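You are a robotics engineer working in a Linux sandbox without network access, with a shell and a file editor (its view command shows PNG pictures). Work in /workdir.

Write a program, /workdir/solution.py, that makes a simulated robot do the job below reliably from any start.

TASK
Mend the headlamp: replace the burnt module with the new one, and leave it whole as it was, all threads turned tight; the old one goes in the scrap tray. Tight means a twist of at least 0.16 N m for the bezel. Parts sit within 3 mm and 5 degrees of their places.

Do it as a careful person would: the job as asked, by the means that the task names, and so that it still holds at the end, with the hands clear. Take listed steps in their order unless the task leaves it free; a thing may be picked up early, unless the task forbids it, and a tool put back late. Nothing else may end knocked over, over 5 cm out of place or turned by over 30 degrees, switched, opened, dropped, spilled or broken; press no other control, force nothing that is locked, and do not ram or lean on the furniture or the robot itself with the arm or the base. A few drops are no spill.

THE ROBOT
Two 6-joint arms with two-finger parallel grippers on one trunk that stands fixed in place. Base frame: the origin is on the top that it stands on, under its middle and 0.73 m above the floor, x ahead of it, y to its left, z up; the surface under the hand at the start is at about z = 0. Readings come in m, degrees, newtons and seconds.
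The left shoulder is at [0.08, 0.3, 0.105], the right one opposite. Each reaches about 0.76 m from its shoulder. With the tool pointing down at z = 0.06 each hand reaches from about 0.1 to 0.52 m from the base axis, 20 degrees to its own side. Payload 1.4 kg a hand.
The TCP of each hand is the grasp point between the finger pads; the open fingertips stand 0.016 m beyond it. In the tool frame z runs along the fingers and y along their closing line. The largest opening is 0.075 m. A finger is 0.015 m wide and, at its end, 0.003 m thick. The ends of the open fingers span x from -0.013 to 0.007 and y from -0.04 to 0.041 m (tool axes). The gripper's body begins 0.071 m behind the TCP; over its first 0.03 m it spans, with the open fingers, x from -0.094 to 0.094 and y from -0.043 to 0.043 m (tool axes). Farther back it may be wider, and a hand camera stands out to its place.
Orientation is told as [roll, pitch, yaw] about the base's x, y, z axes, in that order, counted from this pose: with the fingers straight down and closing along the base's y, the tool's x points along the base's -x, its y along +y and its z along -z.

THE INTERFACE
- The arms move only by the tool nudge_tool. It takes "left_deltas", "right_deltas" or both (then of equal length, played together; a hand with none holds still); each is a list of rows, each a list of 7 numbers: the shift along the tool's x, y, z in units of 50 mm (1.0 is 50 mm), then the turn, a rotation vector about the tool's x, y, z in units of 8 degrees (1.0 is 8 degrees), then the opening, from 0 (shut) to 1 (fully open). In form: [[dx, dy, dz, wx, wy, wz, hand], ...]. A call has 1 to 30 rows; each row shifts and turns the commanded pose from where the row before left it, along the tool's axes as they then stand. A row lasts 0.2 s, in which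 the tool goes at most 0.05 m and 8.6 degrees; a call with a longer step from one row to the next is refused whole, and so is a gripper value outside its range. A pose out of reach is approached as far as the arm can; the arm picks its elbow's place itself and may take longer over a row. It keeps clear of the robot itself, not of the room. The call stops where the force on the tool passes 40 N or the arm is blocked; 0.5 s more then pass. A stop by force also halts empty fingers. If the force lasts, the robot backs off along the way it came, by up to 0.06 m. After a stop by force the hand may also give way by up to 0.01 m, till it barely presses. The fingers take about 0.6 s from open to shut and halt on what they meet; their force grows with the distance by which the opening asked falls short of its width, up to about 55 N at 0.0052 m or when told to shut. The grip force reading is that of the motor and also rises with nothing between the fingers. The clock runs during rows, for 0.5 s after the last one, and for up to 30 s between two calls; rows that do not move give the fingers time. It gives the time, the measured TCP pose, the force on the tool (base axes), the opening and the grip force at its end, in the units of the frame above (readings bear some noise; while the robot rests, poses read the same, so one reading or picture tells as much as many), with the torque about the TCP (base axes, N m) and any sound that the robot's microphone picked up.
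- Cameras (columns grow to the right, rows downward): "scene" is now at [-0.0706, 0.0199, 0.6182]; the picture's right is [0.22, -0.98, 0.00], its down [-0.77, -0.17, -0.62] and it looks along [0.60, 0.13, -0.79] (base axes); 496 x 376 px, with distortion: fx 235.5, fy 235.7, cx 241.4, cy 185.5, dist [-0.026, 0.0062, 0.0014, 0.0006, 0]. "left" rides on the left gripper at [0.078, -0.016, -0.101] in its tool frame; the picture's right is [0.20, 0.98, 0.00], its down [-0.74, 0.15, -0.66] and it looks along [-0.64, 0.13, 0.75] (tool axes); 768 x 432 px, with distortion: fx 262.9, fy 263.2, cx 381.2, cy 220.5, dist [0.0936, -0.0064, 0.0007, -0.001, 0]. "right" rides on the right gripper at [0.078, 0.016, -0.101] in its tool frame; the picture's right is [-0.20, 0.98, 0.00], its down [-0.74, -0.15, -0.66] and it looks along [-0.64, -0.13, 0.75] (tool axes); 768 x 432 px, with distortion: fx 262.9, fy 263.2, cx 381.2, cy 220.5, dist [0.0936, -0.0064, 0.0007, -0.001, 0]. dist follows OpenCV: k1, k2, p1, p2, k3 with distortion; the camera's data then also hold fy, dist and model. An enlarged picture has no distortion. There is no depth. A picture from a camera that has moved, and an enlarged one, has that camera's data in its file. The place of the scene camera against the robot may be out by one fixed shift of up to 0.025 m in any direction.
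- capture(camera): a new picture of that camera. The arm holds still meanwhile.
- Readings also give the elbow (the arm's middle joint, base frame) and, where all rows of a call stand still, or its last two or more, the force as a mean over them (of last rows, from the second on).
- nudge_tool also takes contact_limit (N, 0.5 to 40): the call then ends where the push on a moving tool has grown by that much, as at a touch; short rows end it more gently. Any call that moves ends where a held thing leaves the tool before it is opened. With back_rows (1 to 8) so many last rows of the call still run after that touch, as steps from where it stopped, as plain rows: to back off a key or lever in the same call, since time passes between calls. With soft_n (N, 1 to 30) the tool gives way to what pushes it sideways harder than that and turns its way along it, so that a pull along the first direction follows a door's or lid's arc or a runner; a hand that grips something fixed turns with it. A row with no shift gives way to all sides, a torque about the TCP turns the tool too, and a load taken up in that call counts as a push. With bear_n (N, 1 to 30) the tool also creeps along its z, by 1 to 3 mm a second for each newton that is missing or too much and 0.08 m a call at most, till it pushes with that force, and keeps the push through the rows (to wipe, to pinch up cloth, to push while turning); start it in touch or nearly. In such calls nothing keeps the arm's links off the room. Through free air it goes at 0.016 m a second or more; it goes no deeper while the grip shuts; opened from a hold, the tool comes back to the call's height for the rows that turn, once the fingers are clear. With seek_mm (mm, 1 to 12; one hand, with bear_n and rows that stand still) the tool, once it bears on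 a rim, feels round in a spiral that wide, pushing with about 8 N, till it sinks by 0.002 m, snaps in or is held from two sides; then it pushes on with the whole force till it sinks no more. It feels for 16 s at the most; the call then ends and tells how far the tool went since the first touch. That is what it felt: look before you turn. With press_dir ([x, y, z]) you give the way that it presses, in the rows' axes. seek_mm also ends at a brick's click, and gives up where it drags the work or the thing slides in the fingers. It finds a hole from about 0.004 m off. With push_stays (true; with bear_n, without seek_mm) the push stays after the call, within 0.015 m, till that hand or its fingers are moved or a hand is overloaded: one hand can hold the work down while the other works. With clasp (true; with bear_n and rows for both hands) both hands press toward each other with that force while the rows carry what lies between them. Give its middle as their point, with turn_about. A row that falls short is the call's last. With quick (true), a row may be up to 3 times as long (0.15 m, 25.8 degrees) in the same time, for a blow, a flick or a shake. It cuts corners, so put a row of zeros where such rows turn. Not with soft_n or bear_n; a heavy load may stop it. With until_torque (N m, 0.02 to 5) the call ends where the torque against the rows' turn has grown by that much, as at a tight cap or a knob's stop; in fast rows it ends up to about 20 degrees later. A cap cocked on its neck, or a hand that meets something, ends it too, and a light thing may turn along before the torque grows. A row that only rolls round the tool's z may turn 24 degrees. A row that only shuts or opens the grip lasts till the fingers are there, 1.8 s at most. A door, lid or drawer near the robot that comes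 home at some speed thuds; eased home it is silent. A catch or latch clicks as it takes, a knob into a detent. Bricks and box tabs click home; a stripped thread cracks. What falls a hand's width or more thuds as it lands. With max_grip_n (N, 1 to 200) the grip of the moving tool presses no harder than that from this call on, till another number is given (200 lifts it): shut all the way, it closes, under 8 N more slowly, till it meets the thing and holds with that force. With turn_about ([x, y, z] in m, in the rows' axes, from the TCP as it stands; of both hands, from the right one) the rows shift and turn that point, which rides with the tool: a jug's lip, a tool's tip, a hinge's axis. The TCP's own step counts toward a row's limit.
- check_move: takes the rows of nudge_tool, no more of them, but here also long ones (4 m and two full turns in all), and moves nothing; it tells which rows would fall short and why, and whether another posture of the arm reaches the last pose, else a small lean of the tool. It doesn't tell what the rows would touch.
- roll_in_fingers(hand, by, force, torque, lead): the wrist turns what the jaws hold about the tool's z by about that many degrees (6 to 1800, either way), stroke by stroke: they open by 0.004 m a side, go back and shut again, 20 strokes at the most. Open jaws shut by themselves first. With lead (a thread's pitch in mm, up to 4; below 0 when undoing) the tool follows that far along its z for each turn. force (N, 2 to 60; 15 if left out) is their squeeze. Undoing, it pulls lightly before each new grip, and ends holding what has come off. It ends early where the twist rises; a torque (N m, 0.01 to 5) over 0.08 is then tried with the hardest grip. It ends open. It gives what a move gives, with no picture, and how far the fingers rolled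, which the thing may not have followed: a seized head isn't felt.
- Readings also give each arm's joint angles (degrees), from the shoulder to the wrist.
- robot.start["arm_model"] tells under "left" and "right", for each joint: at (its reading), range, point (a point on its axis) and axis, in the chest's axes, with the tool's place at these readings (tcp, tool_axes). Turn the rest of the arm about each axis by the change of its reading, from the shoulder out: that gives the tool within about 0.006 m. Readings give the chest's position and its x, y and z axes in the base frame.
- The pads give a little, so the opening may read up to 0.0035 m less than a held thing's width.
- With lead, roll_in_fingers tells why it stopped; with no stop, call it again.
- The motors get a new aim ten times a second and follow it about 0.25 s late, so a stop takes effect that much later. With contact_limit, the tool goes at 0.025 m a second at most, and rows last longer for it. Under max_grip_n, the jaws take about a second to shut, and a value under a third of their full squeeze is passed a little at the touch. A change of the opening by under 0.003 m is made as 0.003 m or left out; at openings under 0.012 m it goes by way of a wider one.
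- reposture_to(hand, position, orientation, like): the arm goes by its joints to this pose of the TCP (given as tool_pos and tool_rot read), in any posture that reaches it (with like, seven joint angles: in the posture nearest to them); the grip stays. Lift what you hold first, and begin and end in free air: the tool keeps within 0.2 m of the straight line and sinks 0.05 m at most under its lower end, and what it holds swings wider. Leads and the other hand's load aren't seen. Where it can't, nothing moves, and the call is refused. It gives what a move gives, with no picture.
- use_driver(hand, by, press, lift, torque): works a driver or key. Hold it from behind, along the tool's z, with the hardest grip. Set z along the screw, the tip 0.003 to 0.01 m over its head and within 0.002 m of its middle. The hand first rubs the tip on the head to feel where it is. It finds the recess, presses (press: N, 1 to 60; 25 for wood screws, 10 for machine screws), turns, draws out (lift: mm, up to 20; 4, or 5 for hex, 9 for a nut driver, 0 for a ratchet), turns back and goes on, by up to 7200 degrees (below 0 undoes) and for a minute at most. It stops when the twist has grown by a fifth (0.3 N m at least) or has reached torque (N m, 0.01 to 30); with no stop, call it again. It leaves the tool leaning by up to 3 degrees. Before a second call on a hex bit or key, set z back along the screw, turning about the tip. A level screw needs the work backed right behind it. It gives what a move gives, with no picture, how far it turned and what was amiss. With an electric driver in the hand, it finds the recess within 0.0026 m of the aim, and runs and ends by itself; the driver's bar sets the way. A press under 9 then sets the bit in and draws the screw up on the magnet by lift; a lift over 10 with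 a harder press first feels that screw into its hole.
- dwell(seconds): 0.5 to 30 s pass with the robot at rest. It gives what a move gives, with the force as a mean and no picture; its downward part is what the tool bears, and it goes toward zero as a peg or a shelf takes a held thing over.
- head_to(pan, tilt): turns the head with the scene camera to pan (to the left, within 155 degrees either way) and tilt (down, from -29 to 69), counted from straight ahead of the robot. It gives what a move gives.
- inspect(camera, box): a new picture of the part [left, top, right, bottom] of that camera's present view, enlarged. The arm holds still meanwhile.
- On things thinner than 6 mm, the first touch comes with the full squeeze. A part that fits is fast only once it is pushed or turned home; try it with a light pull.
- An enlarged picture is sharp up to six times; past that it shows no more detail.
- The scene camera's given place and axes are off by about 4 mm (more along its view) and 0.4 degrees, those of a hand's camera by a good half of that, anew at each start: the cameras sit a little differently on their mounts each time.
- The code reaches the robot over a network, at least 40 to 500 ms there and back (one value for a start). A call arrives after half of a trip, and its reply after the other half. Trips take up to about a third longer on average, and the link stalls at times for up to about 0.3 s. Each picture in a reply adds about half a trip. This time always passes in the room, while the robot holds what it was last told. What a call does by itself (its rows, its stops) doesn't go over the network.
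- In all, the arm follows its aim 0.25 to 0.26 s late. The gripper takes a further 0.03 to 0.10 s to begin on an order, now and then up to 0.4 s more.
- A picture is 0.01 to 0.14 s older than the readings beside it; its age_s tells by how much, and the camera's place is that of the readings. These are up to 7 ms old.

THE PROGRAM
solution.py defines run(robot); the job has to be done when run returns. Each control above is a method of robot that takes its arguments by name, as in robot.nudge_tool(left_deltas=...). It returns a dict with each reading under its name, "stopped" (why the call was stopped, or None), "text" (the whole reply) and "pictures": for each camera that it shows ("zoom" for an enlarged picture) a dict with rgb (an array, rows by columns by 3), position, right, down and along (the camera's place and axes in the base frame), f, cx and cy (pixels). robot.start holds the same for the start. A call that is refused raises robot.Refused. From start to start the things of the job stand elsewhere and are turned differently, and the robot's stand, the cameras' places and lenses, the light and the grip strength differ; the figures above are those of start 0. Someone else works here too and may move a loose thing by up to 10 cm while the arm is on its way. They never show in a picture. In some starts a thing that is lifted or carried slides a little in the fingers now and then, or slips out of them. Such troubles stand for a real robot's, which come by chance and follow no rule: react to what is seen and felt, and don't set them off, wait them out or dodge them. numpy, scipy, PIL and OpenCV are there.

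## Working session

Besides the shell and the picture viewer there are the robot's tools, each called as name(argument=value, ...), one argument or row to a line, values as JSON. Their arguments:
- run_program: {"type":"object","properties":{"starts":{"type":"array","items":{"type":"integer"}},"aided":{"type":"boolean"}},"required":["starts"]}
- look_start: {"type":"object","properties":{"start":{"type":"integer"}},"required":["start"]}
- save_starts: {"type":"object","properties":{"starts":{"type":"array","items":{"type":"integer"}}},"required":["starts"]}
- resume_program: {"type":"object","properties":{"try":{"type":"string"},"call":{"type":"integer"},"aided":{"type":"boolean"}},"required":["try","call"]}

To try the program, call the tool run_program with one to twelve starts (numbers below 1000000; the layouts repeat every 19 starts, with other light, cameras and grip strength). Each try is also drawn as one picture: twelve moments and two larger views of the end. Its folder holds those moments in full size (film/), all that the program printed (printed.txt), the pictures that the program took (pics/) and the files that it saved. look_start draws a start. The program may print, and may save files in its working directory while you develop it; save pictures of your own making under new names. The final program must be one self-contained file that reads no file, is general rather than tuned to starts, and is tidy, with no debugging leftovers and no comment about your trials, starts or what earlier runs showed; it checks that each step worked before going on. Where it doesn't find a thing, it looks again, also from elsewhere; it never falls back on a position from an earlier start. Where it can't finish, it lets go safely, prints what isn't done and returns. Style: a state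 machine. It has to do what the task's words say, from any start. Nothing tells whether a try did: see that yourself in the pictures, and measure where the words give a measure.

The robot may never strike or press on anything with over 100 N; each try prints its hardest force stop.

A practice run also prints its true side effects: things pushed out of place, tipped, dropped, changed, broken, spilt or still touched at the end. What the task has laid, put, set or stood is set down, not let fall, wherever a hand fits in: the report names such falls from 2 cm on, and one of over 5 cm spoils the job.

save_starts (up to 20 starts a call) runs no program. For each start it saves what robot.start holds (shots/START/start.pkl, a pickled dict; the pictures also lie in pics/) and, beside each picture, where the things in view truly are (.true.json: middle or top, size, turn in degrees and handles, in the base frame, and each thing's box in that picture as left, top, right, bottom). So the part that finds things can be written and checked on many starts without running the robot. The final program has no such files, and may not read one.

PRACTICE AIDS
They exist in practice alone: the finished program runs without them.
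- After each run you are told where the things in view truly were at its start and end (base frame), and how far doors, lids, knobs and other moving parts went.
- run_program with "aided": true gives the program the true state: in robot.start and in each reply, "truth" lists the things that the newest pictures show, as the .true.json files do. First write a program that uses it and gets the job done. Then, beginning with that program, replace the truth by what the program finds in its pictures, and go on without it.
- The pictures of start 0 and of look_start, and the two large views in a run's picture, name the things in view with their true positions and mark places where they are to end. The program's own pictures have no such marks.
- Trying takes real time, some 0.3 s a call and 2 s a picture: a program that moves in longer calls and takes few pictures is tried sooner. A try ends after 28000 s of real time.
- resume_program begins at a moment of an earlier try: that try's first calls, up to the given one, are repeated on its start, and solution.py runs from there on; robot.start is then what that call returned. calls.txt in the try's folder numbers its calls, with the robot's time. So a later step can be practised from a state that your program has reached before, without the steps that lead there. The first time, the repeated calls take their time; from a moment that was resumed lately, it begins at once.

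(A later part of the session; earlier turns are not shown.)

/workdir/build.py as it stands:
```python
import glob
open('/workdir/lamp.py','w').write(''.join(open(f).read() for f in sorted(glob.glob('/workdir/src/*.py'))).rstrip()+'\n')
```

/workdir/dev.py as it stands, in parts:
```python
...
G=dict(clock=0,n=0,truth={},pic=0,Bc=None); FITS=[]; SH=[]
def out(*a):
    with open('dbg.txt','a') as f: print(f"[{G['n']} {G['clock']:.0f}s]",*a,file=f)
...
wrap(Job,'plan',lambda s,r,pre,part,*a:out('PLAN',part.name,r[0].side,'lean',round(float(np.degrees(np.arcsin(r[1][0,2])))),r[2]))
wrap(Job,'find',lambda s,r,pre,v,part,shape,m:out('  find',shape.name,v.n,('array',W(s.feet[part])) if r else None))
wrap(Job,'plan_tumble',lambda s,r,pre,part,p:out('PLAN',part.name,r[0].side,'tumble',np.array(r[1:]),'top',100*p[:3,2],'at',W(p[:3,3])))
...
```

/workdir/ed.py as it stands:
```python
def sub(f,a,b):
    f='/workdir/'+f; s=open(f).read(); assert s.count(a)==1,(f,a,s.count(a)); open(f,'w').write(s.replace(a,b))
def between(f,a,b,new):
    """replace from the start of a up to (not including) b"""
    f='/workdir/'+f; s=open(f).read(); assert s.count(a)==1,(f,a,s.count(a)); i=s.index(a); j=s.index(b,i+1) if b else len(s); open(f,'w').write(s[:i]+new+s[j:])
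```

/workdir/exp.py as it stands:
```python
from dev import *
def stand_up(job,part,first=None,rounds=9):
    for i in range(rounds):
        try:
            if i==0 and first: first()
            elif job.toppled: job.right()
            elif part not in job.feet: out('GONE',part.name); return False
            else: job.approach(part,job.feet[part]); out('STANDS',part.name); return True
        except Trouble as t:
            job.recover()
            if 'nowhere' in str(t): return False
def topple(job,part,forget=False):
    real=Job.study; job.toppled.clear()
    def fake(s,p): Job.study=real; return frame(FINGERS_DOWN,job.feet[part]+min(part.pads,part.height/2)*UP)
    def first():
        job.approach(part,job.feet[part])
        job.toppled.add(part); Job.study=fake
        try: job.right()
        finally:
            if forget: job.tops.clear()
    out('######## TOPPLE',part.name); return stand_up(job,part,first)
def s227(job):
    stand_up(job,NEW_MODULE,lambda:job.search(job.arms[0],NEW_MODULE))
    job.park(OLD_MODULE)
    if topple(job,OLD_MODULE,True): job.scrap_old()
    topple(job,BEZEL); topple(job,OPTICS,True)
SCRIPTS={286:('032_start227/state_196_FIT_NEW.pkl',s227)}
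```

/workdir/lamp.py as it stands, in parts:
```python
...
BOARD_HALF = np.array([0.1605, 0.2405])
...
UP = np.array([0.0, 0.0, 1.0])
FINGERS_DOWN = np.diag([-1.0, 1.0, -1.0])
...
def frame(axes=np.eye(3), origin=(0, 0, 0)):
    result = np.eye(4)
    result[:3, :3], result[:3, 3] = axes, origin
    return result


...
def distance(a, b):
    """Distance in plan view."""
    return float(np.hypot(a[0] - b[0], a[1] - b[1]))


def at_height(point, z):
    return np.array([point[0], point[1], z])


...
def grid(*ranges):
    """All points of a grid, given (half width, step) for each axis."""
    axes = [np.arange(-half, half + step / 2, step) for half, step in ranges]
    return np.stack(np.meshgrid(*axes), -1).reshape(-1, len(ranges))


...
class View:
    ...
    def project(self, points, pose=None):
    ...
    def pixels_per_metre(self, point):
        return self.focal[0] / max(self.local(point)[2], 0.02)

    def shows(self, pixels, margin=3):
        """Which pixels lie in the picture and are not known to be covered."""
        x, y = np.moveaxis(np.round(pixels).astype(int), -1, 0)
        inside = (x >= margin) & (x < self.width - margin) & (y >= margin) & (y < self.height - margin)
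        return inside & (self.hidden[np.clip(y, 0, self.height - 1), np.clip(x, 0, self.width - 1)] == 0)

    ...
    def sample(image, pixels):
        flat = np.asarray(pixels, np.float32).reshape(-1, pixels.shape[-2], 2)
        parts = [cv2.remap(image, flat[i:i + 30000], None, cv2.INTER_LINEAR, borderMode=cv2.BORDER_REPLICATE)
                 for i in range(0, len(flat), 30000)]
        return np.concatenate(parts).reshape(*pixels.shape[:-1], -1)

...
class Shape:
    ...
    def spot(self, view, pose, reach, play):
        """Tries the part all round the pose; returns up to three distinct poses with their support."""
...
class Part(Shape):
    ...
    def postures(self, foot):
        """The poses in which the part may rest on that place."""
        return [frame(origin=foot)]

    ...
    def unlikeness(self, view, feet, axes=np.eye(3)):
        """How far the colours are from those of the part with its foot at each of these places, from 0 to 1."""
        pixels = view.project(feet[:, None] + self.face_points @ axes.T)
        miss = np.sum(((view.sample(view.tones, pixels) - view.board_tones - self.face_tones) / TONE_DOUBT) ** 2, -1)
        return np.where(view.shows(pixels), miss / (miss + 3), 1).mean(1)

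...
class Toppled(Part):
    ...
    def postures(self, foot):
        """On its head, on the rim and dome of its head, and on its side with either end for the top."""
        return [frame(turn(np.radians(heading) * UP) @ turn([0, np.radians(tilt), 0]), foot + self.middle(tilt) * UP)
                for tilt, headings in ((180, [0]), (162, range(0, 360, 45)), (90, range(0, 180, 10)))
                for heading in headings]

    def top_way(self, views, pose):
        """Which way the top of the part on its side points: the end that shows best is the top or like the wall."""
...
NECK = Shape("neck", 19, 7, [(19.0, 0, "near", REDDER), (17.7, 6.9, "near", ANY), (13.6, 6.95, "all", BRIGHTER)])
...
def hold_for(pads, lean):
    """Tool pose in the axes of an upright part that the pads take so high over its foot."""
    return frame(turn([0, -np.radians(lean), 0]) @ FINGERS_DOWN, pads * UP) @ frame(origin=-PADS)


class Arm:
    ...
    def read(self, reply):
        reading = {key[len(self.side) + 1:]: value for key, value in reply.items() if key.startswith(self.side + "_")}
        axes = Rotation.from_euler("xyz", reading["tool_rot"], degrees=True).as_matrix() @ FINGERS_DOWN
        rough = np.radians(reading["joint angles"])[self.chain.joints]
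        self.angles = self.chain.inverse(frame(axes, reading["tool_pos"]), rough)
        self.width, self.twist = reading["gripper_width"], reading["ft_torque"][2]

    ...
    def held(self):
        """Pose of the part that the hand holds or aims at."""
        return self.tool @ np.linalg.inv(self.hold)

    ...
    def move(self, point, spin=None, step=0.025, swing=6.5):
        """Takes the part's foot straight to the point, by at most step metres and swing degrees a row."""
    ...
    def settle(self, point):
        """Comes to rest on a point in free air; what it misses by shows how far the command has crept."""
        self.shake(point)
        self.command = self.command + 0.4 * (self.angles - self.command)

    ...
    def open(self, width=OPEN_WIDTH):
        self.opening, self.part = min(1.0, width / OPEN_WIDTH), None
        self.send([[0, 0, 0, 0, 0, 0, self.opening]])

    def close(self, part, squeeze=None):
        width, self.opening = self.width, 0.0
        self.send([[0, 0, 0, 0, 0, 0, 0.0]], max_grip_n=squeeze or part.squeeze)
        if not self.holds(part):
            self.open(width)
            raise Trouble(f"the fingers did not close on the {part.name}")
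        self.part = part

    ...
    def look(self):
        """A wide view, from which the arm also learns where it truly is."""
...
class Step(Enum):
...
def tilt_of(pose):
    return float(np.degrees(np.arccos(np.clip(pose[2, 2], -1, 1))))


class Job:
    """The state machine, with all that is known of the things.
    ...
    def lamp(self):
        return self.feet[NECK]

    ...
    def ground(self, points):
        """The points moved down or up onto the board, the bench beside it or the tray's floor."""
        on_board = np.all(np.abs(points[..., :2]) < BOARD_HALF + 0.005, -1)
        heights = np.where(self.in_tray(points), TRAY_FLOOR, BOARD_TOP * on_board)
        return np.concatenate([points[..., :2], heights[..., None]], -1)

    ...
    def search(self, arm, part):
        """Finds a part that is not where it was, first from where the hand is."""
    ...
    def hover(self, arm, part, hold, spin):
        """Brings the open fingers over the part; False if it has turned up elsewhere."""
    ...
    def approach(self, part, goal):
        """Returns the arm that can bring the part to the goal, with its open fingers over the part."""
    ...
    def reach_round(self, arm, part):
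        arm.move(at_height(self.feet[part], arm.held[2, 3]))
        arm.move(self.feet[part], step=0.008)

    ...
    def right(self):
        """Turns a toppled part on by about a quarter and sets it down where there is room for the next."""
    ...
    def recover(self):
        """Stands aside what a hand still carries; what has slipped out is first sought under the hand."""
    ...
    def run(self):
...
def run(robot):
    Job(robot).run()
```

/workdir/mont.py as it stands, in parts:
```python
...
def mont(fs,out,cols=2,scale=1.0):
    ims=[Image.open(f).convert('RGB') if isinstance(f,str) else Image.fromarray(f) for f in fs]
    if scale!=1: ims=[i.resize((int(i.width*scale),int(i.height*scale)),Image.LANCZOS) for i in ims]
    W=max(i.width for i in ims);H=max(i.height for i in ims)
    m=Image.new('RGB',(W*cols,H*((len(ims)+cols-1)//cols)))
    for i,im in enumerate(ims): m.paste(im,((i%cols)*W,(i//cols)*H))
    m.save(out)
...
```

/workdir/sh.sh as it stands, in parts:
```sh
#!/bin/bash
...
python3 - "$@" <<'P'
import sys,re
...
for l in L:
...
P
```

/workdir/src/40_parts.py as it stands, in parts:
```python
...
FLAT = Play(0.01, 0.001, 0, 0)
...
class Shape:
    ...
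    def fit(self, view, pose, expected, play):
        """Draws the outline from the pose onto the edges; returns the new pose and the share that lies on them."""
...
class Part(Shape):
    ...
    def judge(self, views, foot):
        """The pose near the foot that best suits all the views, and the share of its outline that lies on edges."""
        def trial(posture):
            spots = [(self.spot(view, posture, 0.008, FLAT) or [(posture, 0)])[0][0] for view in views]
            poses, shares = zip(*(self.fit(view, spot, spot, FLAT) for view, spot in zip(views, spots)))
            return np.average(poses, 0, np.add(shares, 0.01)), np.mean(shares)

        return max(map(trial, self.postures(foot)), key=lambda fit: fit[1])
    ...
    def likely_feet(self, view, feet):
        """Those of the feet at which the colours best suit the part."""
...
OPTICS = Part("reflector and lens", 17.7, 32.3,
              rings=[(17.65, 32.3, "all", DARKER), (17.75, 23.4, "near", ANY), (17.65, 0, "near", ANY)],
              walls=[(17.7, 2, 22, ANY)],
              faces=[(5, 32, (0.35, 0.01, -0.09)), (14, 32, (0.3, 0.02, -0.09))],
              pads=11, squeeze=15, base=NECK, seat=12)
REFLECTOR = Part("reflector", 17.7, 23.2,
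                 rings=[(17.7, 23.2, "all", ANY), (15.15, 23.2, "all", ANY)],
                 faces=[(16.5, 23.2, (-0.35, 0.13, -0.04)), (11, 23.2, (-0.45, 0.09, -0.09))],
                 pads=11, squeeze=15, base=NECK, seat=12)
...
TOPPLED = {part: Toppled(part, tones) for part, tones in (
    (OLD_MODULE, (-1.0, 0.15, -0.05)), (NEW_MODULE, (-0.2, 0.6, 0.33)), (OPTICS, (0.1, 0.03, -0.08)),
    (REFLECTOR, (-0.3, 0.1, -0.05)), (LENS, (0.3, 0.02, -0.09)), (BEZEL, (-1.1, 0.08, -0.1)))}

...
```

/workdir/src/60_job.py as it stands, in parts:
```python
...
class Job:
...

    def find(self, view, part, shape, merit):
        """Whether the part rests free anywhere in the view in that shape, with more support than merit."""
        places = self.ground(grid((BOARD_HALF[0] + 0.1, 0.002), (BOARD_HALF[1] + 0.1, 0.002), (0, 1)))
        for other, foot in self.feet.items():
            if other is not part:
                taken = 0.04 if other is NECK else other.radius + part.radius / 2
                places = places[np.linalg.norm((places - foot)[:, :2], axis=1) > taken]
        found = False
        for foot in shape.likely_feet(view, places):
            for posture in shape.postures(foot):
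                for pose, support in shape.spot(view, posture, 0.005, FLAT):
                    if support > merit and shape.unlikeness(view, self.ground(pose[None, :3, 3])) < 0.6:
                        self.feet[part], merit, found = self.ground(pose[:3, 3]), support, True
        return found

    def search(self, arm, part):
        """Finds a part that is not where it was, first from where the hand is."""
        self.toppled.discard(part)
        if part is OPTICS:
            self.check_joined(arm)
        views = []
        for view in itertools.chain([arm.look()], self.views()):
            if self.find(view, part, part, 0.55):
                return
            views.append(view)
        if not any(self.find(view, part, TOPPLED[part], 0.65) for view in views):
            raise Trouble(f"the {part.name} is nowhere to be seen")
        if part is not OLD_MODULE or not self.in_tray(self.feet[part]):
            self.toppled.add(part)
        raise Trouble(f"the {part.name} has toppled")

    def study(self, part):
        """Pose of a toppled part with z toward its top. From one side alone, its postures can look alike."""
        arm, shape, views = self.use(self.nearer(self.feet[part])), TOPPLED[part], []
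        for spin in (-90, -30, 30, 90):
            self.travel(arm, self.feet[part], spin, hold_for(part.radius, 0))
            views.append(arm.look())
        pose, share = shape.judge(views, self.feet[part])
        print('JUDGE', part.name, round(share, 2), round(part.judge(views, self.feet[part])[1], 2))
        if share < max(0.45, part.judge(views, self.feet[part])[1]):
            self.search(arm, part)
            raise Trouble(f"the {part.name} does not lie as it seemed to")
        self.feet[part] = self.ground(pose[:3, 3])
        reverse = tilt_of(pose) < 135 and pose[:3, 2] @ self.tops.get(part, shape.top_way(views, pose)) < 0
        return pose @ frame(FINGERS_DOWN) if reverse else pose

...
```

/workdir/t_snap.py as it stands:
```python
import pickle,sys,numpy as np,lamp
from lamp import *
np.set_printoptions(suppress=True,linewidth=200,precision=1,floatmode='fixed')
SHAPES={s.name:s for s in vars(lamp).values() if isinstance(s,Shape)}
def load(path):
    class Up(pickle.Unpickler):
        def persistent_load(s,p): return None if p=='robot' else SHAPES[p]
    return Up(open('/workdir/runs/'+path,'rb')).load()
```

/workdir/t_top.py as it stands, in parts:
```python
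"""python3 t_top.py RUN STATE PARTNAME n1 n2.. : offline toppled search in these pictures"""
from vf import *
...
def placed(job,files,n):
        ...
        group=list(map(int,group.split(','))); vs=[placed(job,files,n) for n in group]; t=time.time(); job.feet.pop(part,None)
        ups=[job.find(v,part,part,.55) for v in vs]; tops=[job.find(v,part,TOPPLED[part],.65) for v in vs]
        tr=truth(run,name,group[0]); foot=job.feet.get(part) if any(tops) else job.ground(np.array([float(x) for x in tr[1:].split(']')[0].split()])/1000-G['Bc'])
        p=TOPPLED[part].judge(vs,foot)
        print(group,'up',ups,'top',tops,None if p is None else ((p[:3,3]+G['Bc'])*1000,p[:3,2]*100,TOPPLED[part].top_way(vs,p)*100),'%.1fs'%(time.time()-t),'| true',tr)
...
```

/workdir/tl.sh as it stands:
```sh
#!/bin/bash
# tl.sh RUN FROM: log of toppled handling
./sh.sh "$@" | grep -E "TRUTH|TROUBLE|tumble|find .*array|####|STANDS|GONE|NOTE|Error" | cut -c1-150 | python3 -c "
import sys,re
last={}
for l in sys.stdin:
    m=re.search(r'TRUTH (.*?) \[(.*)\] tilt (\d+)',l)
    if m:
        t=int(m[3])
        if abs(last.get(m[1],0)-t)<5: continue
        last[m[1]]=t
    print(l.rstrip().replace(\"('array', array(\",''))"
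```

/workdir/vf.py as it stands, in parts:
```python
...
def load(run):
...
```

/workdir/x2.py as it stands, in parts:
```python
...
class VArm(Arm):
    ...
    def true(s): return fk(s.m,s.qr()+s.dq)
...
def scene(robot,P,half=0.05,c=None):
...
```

```bash
cd /workdir && cat > /tmp/e6.py <<'E'
from ed import *
P='src/40_parts.py'; J='src/60_job.py'
sub(P,'''            poses, shares = zip(*(self.fit(view, spot, spot, FLAT) for view, spot in zip(views, spots)))
            return np.average(poses, 0, np.add(shares, 0.01)), np.mean(shares)
''','''            shares = np.array([self.fit(view, spot, spot, FLAT)[1] for view, spot in zip(views, spots)])
            return np.average(spots, 0, shares + 0.01), shares.mean()
''')
sub(J,'''        print('JUDGE', part.name, round(share, 2), round(part.judge(views, self.feet[part])[1], 2))
''','')
E
PYTHONPATH=. python3 /tmp/e6.py && python3 build.py; for r in runs/032_*; do echo -n "$r $(grep -c TROUBLE $r/dbg.txt) $(ls $r | grep FIT_OPTICS | head -1) $(grep -m1 '= FIT_OPTICS' $r/dbg.txt | cut -d']' -f1); "; done
```

```text
runs/032_start207 1 state_205_FIT_OPTICS.pkl [205 286s; runs/032_start218 4 state_199_FIT_OPTICS.pkl [199 294s; runs/032_start219 0 state_190_FIT_OPTICS.pkl [190 296s; runs/032_start220 0 state_198_FIT_OPTICS.pkl [198 329s; runs/032_start221 1 state_215_FIT_OPTICS.pkl [215 296s; runs/032_start222 0 state_185_FIT_OPTICS.pkl [185 269s; runs/032_start223 0 state_199_FIT_OPTICS.pkl [199 297s; runs/032_start224 1 state_204_FIT_OPTICS.pkl [204 298s; runs/032_start225 5 state_272_FIT_OPTICS.pkl [272 406s; runs/032_start226 6 state_231_FIT_OPTICS.pkl [231 336s; runs/032_start227 5  ; runs/032_start228 0 state_198_FIT_OPTICS.pkl [198 282s; 
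```

```bash
cd /workdir && cat >> exp.py <<'E'
def s219(job):
    arm=job.approach(OPTICS,job.feet[OPTICS]); spin=arm.spin; res=[]
    for lean in (0,10,18,25):
        for pads,sq in ((8,15),(11,15),(14,15),(17,15),(14,25)):
            try:
                job.hover(arm,OPTICS,hold_for(pads/1000,lean),spin); job.reach_round(arm,OPTICS); arm.settle(job.feet[OPTICS]); arm.close(OPTICS,sq)
                z=arm.held[2,3]; w=arm.width; foot=at_height(arm.held[:3,3],.012)
                arm.move(foot+.006*UP,step=.002); arm.look()
                res.append((lean,pads,sq,round(z*1000,1),w,G['truth']['reflector'][2],G['truth']['lens'][2])); out('RES',res[-1])
                arm.move(foot-.001*UP,step=.002); arm.open(.06)
            except Trouble: arm.open(.06); job.recover()
SCRIPTS[296]=('032_start219/state_190_FIT_OPTICS.pkl',s219)
E
```

```text
(no output)
```

resume_program(
  try="032_start219",
  call=190,
  aided=true,
)

```text
start 219: the program ran to its end; ended at 663 s after 263 calls; force stops 0; side effects: none; picture: runs/038_start219/film.png
truly, at the start (base frame, m): new module middle [0.42, -0.013, 0.023], turned 131.0 degrees; lens middle [0.32, 0.05, 0.08], turned -90.0 degrees; bezel middle [0.32, 0.05, 0.067], turned -90.0 degrees; scrap tray top [0.415, 0.235, 0.016], turned -90.0 degrees; scrap tray middle [0.415, 0.235, 0.022], turned -90.0 degrees; headlamp board middle [0.365, 0.05, 0.012], turned -90.0 degrees; headlamp body middle [0.319, 0.05, 0.031], turned -90.0 degrees; headlamp leaflet middle [0.633, 0.05, 0.133], turned -90.0 degrees
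truly, at the end (base frame, m): new module middle [0.32, 0.051, 0.054], turned 128.0 degrees; reflector middle [0.383, 0.149, 0.024], turned -39.0 degrees; lens middle [0.383, 0.149, 0.037], turned -36.0 degrees; bezel middle [0.24, 0.131, 0.036], turned -30.0 degrees; burnt module middle [0.417, 0.234, 0.027], turned -54.0 degrees; scrap tray top [0.415, 0.235, 0.016], turned -90.0 degrees; scrap tray middle [0.415, 0.235, 0.022], turned -90.0 degrees; headlamp board middle [0.365, 0.05, 0.012], turned -90.0 degrees; headlamp body middle [0.319, 0.05, 0.031], turned -89.0 degrees; headlamp leaflet middle [0.633, 0.05, 0.133], turned -90.0 degrees
```

```bash
cd /workdir && grep -E "RES|TROUBLE|Error" runs/038_start219/dbg.txt | sed 's/np.float64//'
```

```text
[204 315s] RES (0, 8, 15, (12.8), 0.0336, 0.019, 0.036)
[217 333s] RES (0, 11, 15, (12.6), 0.0336, 0.02, 0.037)
[230 351s] RES (0, 14, 15, (12.5), 0.0339, 0.017, 0.034)
[243 370s] RES (0, 17, 15, (13.1), 0.0339, 0.012, 0.037)
[256 388s] RES (0, 14, 25, (13.2), 0.0336, 0.017, 0.034)
[269 406s] RES (10, 8, 15, (13.0), 0.0336, 0.017, 0.034)
[282 425s] RES (10, 11, 15, (11.7), 0.0336, 0.017, 0.034)
[295 443s] RES (10, 14, 15, (12.1), 0.0339, 0.015, 0.033)
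[308 461s] RES (10, 17, 15, (11.0), 0.0339, 0.018, 0.035)
[321 479s] RES (10, 14, 25, (13.0), 0.0336, 0.016, 0.033)
[334 497s] RES (18, 8, 15, (11.5), 0.0336, 0.018, 0.035)
[347 516s] RES (18, 11, 15, (12.8), 0.0339, 0.017, 0.034)
[360 534s] RES (18, 14, 15, (11.6), 0.0339, 0.018, 0.035)
[373 552s] RES (18, 17, 15, (11.4), 0.0339, 0.017, 0.034)
[386 569s] RES (18, 14, 25, (12.3), 0.0336, 0.016, 0.033)
[399 588s] RES (25, 8, 15, (11.8), 0.0336, 0.018, 0.035)
[412 606s] RES (25, 11, 15, (11.8), 0.0339, 0.019, 0.036)
[425 624s] RES (25, 14, 15, (12.0), 0.0339, 0.018, 0.035)
[438 642s] RES (25, 17, 15, (12.0), 0.0339, 0.017, 0.034)
[451 660s] RES (25, 14, 25, (11.3), 0.0336, 0.018, 0.035)
```

```bash
cd /workdir && sed -i 's/pads=11, squeeze=15/pads=9, squeeze=15/' src/40_parts.py && python3 build.py && cat >> exp.py <<'E'
def s219b(job):
    part=OPTICS; real=Job.study
    def fake(s,p): Job.study=real; return frame(FINGERS_DOWN,job.feet[part]+.007*UP)
    job.approach(part,job.feet[part]); job.toppled.add(part); Job.study=fake
    try: job.right()
    except Trouble: job.tops.clear(); job.step=Step.RECOVER
    job.tops.clear(); lamp.SETBACKS=3; job.run()
SCRIPTS[296]=('032_start219/state_190_FIT_OPTICS.pkl',s219b)
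E
```

```text
(no output)
```

resume_program(
  try="032_start219",
  call=190,
  aided=true,
)

```text
start 219: the program ran to its end; ended at 562 s after 138 calls; force stops 0; side effects: none; picture: runs/039_start219/film.png
truly, at the start (base frame, m): new module middle [0.42, -0.013, 0.023], turned 131.0 degrees; lens middle [0.32, 0.05, 0.08], turned -90.0 degrees; bezel middle [0.32, 0.05, 0.067], turned -90.0 degrees; scrap tray top [0.415, 0.235, 0.016], turned -90.0 degrees; scrap tray middle [0.415, 0.235, 0.022], turned -90.0 degrees; headlamp board middle [0.365, 0.05, 0.012], turned -90.0 degrees; headlamp body middle [0.319, 0.05, 0.031], turned -90.0 degrees; headlamp leaflet middle [0.633, 0.05, 0.133], turned -90.0 degrees
truly, at the end (base frame, m): new module middle [0.32, 0.051, 0.054], turned 128.0 degrees; reflector middle [0.257, 0.229, 0.029], turned 143.0 degrees; lens middle [0.265, 0.241, 0.029], turned 142.0 degrees; bezel middle [0.24, 0.131, 0.036], turned -30.0 degrees; burnt module middle [0.417, 0.234, 0.027], turned -54.0 degrees; scrap tray top [0.415, 0.235, 0.016], turned -90.0 degrees; scrap tray middle [0.415, 0.235, 0.022], turned -90.0 degrees; headlamp body middle [0.319, 0.05, 0.031], turned -89.0 degrees; headlamp board middle [0.365, 0.05, 0.012], turned -90.0 degrees
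Trying to put back the reflector and lens: the reflector and lens is nowhere to be seen.
Trying to put back the reflector and lens: the reflector and lens is nowhere to be seen.
Trying to put back the reflector and lens: the reflector and lens is nowhere to be seen.
Trying to put back the reflector and lens: the reflector and lens is nowhere to be seen.
Not done: put back the reflector and lens; put back the bezel; screw the bezel tight; draw the hands clear.
```

```bash
cd /workdir && ./tl.sh 039_start219 190 | head -70
```

```text
[194 300s] PLAN reflector and lens left tumble [ 0 33 -33] top [ 0.0 0.0 -100.0] at [395.3 128.1 19.0]
[204 323s] TRUTH reflector [249.0 232.0 60.0] tilt 65 yaw 17.0
[204 323s] TRUTH lens [257.0 242.0 67.0] tilt 65 yaw 18.0
[207 327s] TRUTH reflector [256.0 230.0 9.0] tilt 90 yaw 143.0
[207 327s] TRUTH lens [265.0 242.0 9.0] tilt 90 yaw 142.0
[230 364s] !!!! TROUBLE the reflector and lens is nowhere to be seen
[254 409s] !!!! TROUBLE the reflector and lens is nowhere to be seen
[278 456s] !!!! TROUBLE the reflector and lens is nowhere to be seen
[302 501s] !!!! TROUBLE the reflector and lens is nowhere to be seen
[325 551s] !!!! TROUBLE the reflector and lens is nowhere to be seen
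```

```bash
cd /workdir && cat > t_top3.py <<'E'
from t_top import *
run='039_start219'; job,G=t_snap.load(run+'/state_230_RECOVER.pkl'); files=load(run); part=OPTICS; sh=TOPPLED[part]
foot=job.ground(np.array([.2595,.2345,0])-G['Bc']); ims=[]; vs=[]
for n in sorted(files):
    if not 209<n<300 or 'inspect' in [l.split()[-1] for l in open(f'runs/{run}/calls.txt') if l.split()[0]==str(n)] and 'zoom' in files[n]: continue
    v=placed(job,files,n); c=v.project(foot+.017*UP)
    if not v.shows(c[None])[0] or len(ims)>=12 or (230<n and v.pixels_per_metre(foot)<1300): continue
    px=v.project(foot[None,None]+sh.face_points); t=(v.sample(v.tones,px)-v.board_tones)[0]
    best=max(((s,round(tilt_of(p))) for q in sh.postures(foot) for p,s in sh.spot(v,q,.005,FLAT)),default=(0,0))
    print(n,round(v.pixels_per_metre(foot)),t.mean(0)*100,t.std(0)*100,'unl',sh.unlikeness(v,foot[None])*100,'sup',np.round(best[0],2),best[1])
    c=c.astype(int); im=np.pad(np.uint8(v.rgb),((90,90),(90,90),(0,0)))[c[1]:c[1]+180,c[0]:c[0]+180]; ims.append(cv2.resize(im,None,fx=1.6,fy=1.6,interpolation=cv2.INTER_CUBIC))
    if v.pixels_per_metre(foot)>1300: vs.append(v)
p,s=sh.judge(vs[:4],foot); print((p[:3,3]+G['Bc'])*1000,p[:3,2]*100,s,part.judge(vs[:4],foot)[1],sh.top_way(vs[:4],p)*100)
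mont(ims,'pics/m.png',4)
E
python3 t_top3.py
```

```text
210 1344 [-19.7  13.3  -5.2] [22.6  2.5  1.3] unl [37.5] sup 0.57 90
212 1344 [-20.2  13.3  -5.3] [23.0  2.5  1.6] unl [37.9] sup 0.58 90
214 1344 [-20.3  13.3  -5.2] [22.9  2.5  1.2] unl [38.0] sup 0.57 90
215 1344 [-20.0  13.0  -4.9] [23.1  2.8  1.4] unl [37.2] sup 0.57 90
223 946 [-18.8  12.1  -5.7] [22.5  5.0  1.2] unl [37.3] sup 0.56 162
226 644 [-68.1  17.0  -6.6] [3.1 0.9 0.8] unl [77.2] sup 0 0
230 557 [-22.3  16.1  -2.9] [10.4  7.3  1.9] unl [45.4] sup 0.59 90
234 1327 [-46.5  16.5  -2.6] [24.7  4.0  2.4] unl [59.9] sup 0.62 90
236 1326 [-47.8  16.8  -3.1] [25.1  3.6  2.6] unl [60.7] sup 0.61 90
238 1327 [-48.4  17.4  -2.5] [25.4  3.5  2.2] unl [61.4] sup 0.61 90
239 1327 [-47.7  17.5  -3.2] [25.1  3.2  2.8] unl [61.2] sup 0.61 90
258 1350 [-41.8  17.1  -2.0] [38.4  8.2  4.0] unl [60.4] sup 0.65 90
[260.5 234.7  28.2] [   0.0    0.0 -100.0] 0.6045454545454545 0.5849753694581281 [   0.0   -0.0 -100.0]
```

View /workdir/pics/m.png

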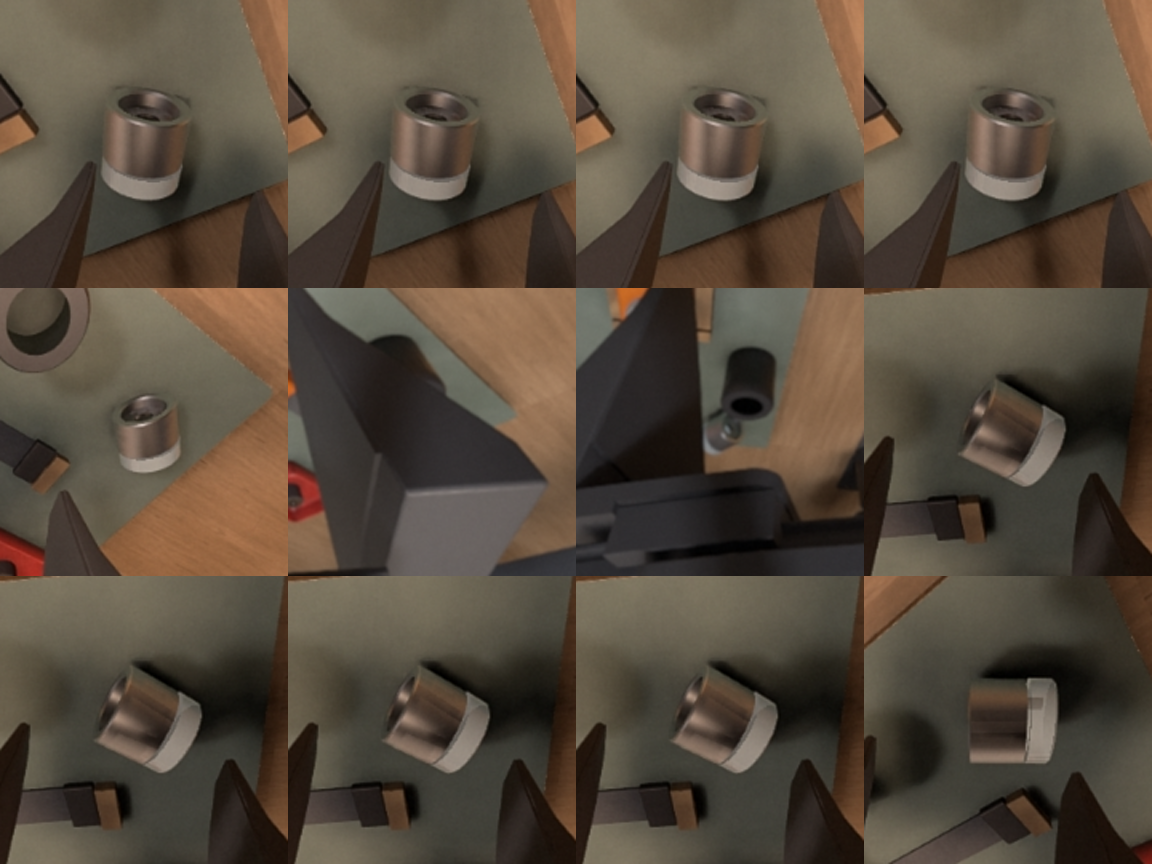

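```bash
cd /workdir && cat > /tmp/e7.py <<'E'
from ed import *
P='src/40_parts.py'; J='src/60_job.py'
sub(P,'''(OPTICS, (0.1, 0.03, -0.08)),
    (REFLECTOR, (-0.3, 0.1, -0.05)),''','''(OPTICS, (-0.3, 0.14, -0.04)),
    (REFLECTOR, (-0.3, 0.14, -0.04)),''')
between(J,'    def find(self, view, part, shape, merit):','        places = self.ground(','''    def find(self, views, part, shape):
        """Notes where the part rests free in that shape, by the view that shows it best; False if none does."""
''')
sub(J,'''        found = False
        for foot in shape.likely_feet(view, places):
            for posture in shape.postures(foot):
''','''        found, merit = False, 0.55
        for view in views:
            for posture in itertools.chain(*map(shape.postures, shape.likely_feet(view, places))):
''')
sub(J,'self.find(view, part, part, 0.55)','self.find([view], part, part)')
sub(J,'if not any(self.find(view, part, TOPPLED[part], 0.65) for view in views):','if not self.find(views, part, TOPPLED[part]):')
sub('dev.py',"lambda s,r,pre,v,part,shape,m:out('  find',shape.name,v.n,","lambda s,r,pre,v,part,shape:out('  find',shape.name,v[-1].n,")
sub('t_top.py','job.find(v,part,part,.55)','job.find([v],part,part)')
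sub('t_top.py','job.find(v,part,TOPPLED[part],.65)','job.find([v],part,TOPPLED[part])')
sub('t_top.py','p=TOPPLED[part].judge(vs,foot)','p=TOPPLED[part].judge(vs,foot)[0]')
E
PYTHONPATH=. python3 /tmp/e7.py && python3 build.py
```

```text
(no output)
```

resume_program(
  try="032_start219",
  call=190,
  aided=true,
)

```text
start 219: the program ran to its end; ended at 790 s after 291 calls; force stops 0; side effects: none; picture: runs/040_start219/film.png
truly, at the start (base frame, m): new module middle [0.42, -0.013, 0.023], turned 131.0 degrees; lens middle [0.32, 0.05, 0.08], turned -90.0 degrees; bezel middle [0.32, 0.05, 0.067], turned -90.0 degrees; scrap tray top [0.415, 0.235, 0.016], turned -90.0 degrees; scrap tray middle [0.415, 0.235, 0.022], turned -90.0 degrees; headlamp board middle [0.365, 0.05, 0.012], turned -90.0 degrees; headlamp body middle [0.319, 0.05, 0.031], turned -90.0 degrees; headlamp leaflet middle [0.633, 0.05, 0.133], turned -90.0 degrees
truly, at the end (base frame, m): lens middle [0.319, 0.051, 0.08], turned -76.0 degrees; bezel middle [0.32, 0.05, 0.067], turned 33.0 degrees; burnt module middle [0.417, 0.234, 0.027], turned -54.0 degrees; scrap tray top [0.415, 0.235, 0.016], turned -90.0 degrees; scrap tray middle [0.415, 0.235, 0.022], turned -90.0 degrees; headlamp body middle [0.319, 0.05, 0.031], turned -91.0 degrees; headlamp board middle [0.365, 0.05, 0.012], turned -90.0 degrees
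Trying to stand up what has toppled: the reflector and lens has toppled.
Trying to stand up what has toppled: the reflector and lens has toppled.
The headlamp is mended and the burnt module is in the scrap tray.
```

```bash
cd /workdir && ./tl.sh 040_start219 190 | head -70
```

```text
[194 300s] PLAN reflector and lens left tumble [ 30 33 -33] top [ 0.0 0.0 -100.0] at [395.2 128.1 19.0]
[204 324s] TRUTH reflector [249.0 233.0 60.0] tilt 65 yaw 82.0
[204 324s] TRUTH lens [256.0 242.0 67.0] tilt 65 yaw 82.0
[207 329s] TRUTH reflector [251.0 234.0 8.0] tilt 90 yaw 145.0
[207 329s] TRUTH lens [262.0 248.0 9.0] tilt 90 yaw 151.0
[230 366s] find toppled reflector and lens 230 [ 561.5, -209.5, 0.0]))
[230 366s] !!!! TROUBLE the reflector and lens has toppled
[258 418s] find toppled reflector and lens 258 [ 563.5, -211.5, 0.0]))
[258 418s] !!!! TROUBLE the reflector and lens has toppled
[285 470s] find toppled reflector and lens 285 [256.5, 239.5, 12.0]))
[285 470s] !!!! TROUBLE the reflector and lens has toppled
[294 492s] PLAN reflector and lens left tumble [-73.8 -33.0 33.0] top [50.0 86.6 0.0] at [256.1 241.4 29.7]
[304 522s] TRUTH reflector [396.0 135.0 62.0] tilt 24 yaw -81.0
[304 522s] TRUTH lens [395.0 128.0 83.0] tilt 25 yaw -84.0
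[307 526s] TRUTH reflector [396.0 143.0 12.0] tilt 0 yaw -81.0
[307 526s] TRUTH lens [396.0 143.0 29.0] tilt 0 yaw -85.0
```

```bash
cd /workdir && cat > /tmp/e8.py <<'E'
from ed import *
J='src/60_job.py'
between(J,'    def find(self, views, part, shape):','    def search(','''    def find(self, views, part, shape):
        """Notes where the part rests free in that shape, short of the leaflet; False if no view shows it.

        Of like matches, that nearer its last place is taken.
        """
        places = self.ground(grid((BOARD_HALF[0] + 0.1, 0.002), (BOARD_HALF[1] + 0.1, 0.002), (0, 1)))
        places = places[places[:, 0] < BOARD_HALF[0] + 0.02]
        for other, foot in self.feet.items():
            if other is not part:
                taken = 0.04 if other is NECK else other.radius + part.radius / 2
                places = places[np.linalg.norm((places - foot)[:, :2], axis=1) > taken]
        matches = []
        for view in views:
            for posture in itertools.chain(*map(shape.postures, shape.likely_feet(view, places))):
                for pose, support in shape.spot(view, posture, 0.005, FLAT):
                    foot = self.ground(pose[:3, 3])
                    if support > 0.55 and shape.unlikeness(view, foot[None]) < 0.6:
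                        matches.append((support - 0.5 * distance(foot, self.feet.get(part, foot)), foot))
        if matches:
            self.feet[part] = max(matches, key=lambda match: match[0])[1]
        return bool(matches)

''')
E
PYTHONPATH=. python3 /tmp/e8.py && python3 build.py && awk 'length>120' lamp.py; python3 - <<'E'
import json,glob,numpy as np
r=[]
for s in range(19):
    T=json.load(open(glob.glob(f'/workdir/shots/{s}/pics/*scene.true.json')[0])); T=T if isinstance(T,list) else T.get('things',T)
    d={t['name']:t for t in T if 'centre' in t}
    b=np.array(d['headlamp board']['centre'][:2]); r.append([*(np.array(d['new module']['centre'][:2])-b),*(np.array(d['headlamp leaflet']['centre'][:2])-b)])
print(np.round(np.min(r,0),3),np.round(np.max(r,0),3),d['headlamp leaflet'].get('size'))
E
```

```text
[ 0.021 -0.207  0.268  0.   ] [0.106 0.015 0.268 0.   ] [0.42, 0.193, 0.265]
```

```bash
cd /workdir && rm -rf src_v3 && cp -r src src_v3; cat > rep.py <<'E'
"""python3 rep.py NNN : compact report of a batch from dbg.txt"""
import sys,glob,re,collections
for d in sorted(glob.glob(f'/workdir/runs/{sys.argv[1]}_*')):
    L=open(d+'/dbg.txt').read().split('\n'); step=None; tr=[]; T={}; tw=0
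    for l in L:
        if '=====' in l: step=l.split()[-1]
        if 'TROUBLE' in l: tr.append(l[1:].split()[0]+' '+step+':'+re.sub(r'\(stopped in row (\d+).*?: ',r'(r\1 ',l.split('TROUBLE')[1])[:60])
        m=re.search(r'TRUTH (.*?) \[(.*)\] tilt (\d+)',l)
        if m: T[m[1]]=([float(x) for x in m[2].split()],int(m[3]))
        m=re.search(r' tw (\S+)',l)
        if m and step=='TIGHTEN': tw=max(tw,float(m[1]))
    b=T['bezel']; body=T['headlamp body']
    print(d.split('/')[-1],open(d+'/printed.txt').read().strip().split('\n')[-1][:26],'bezel',b[0][2],b[1],'tw',tw,'Traceback' if any('Traceback' in l for l in L) else '')
    for t in tr[:10]: print('      ',t)
E
python3 rep.py 032 | head -20
```

```text
032_start207 The headlamp is mended and bezel 43.0 0 tw 0.47 
       217 FIT_OPTICS: the left arm stopped (r8 the held thing left the tool; the 
032_start218 The headlamp is mended and bezel 43.0 0 tw 0.36 
       213 FIT_OPTICS: the reflector is not seen under the lens
       236 FIT_OPTICS: the reflector is not seen under the lens
       259 FIT_OPTICS: the reflector is not seen under the lens
       285 FIT_OPTICS: the reflector is not seen under the lens
032_start219 The headlamp is mended and bezel 43.0 0 tw 0.35 
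032_start220 The headlamp is mended and bezel 43.0 0 tw 0.36 
032_start221 The headlamp is mended and bezel 43.0 0 tw 0.37 
       227 FIT_OPTICS: the left arm stopped (r8 the held thing left the tool; the 
032_start222 The headlamp is mended and bezel 43.0 0 tw 0.49 
032_start223 The headlamp is mended and bezel 43.0 0 tw 0.57 
032_start224 The headlamp is mended and bezel 43.0 0 tw 0.36 
       216 FIT_OPTICS: the left arm stopped (r8 the held thing left the tool; the 
032_start225 The headlamp is mended and bezel 43.0 0 tw 0.35 
       157 SCRAP_OLD: the left arm stopped (r1 the held thing left the tool; the 
       158 RECOVER: the left arm stopped (r2 the held thing left the tool; the 
       175 SCRAP_OLD: the fingers did not close on the burnt module
       192 SCRAP_OLD: the fingers did not close on the burnt module
```

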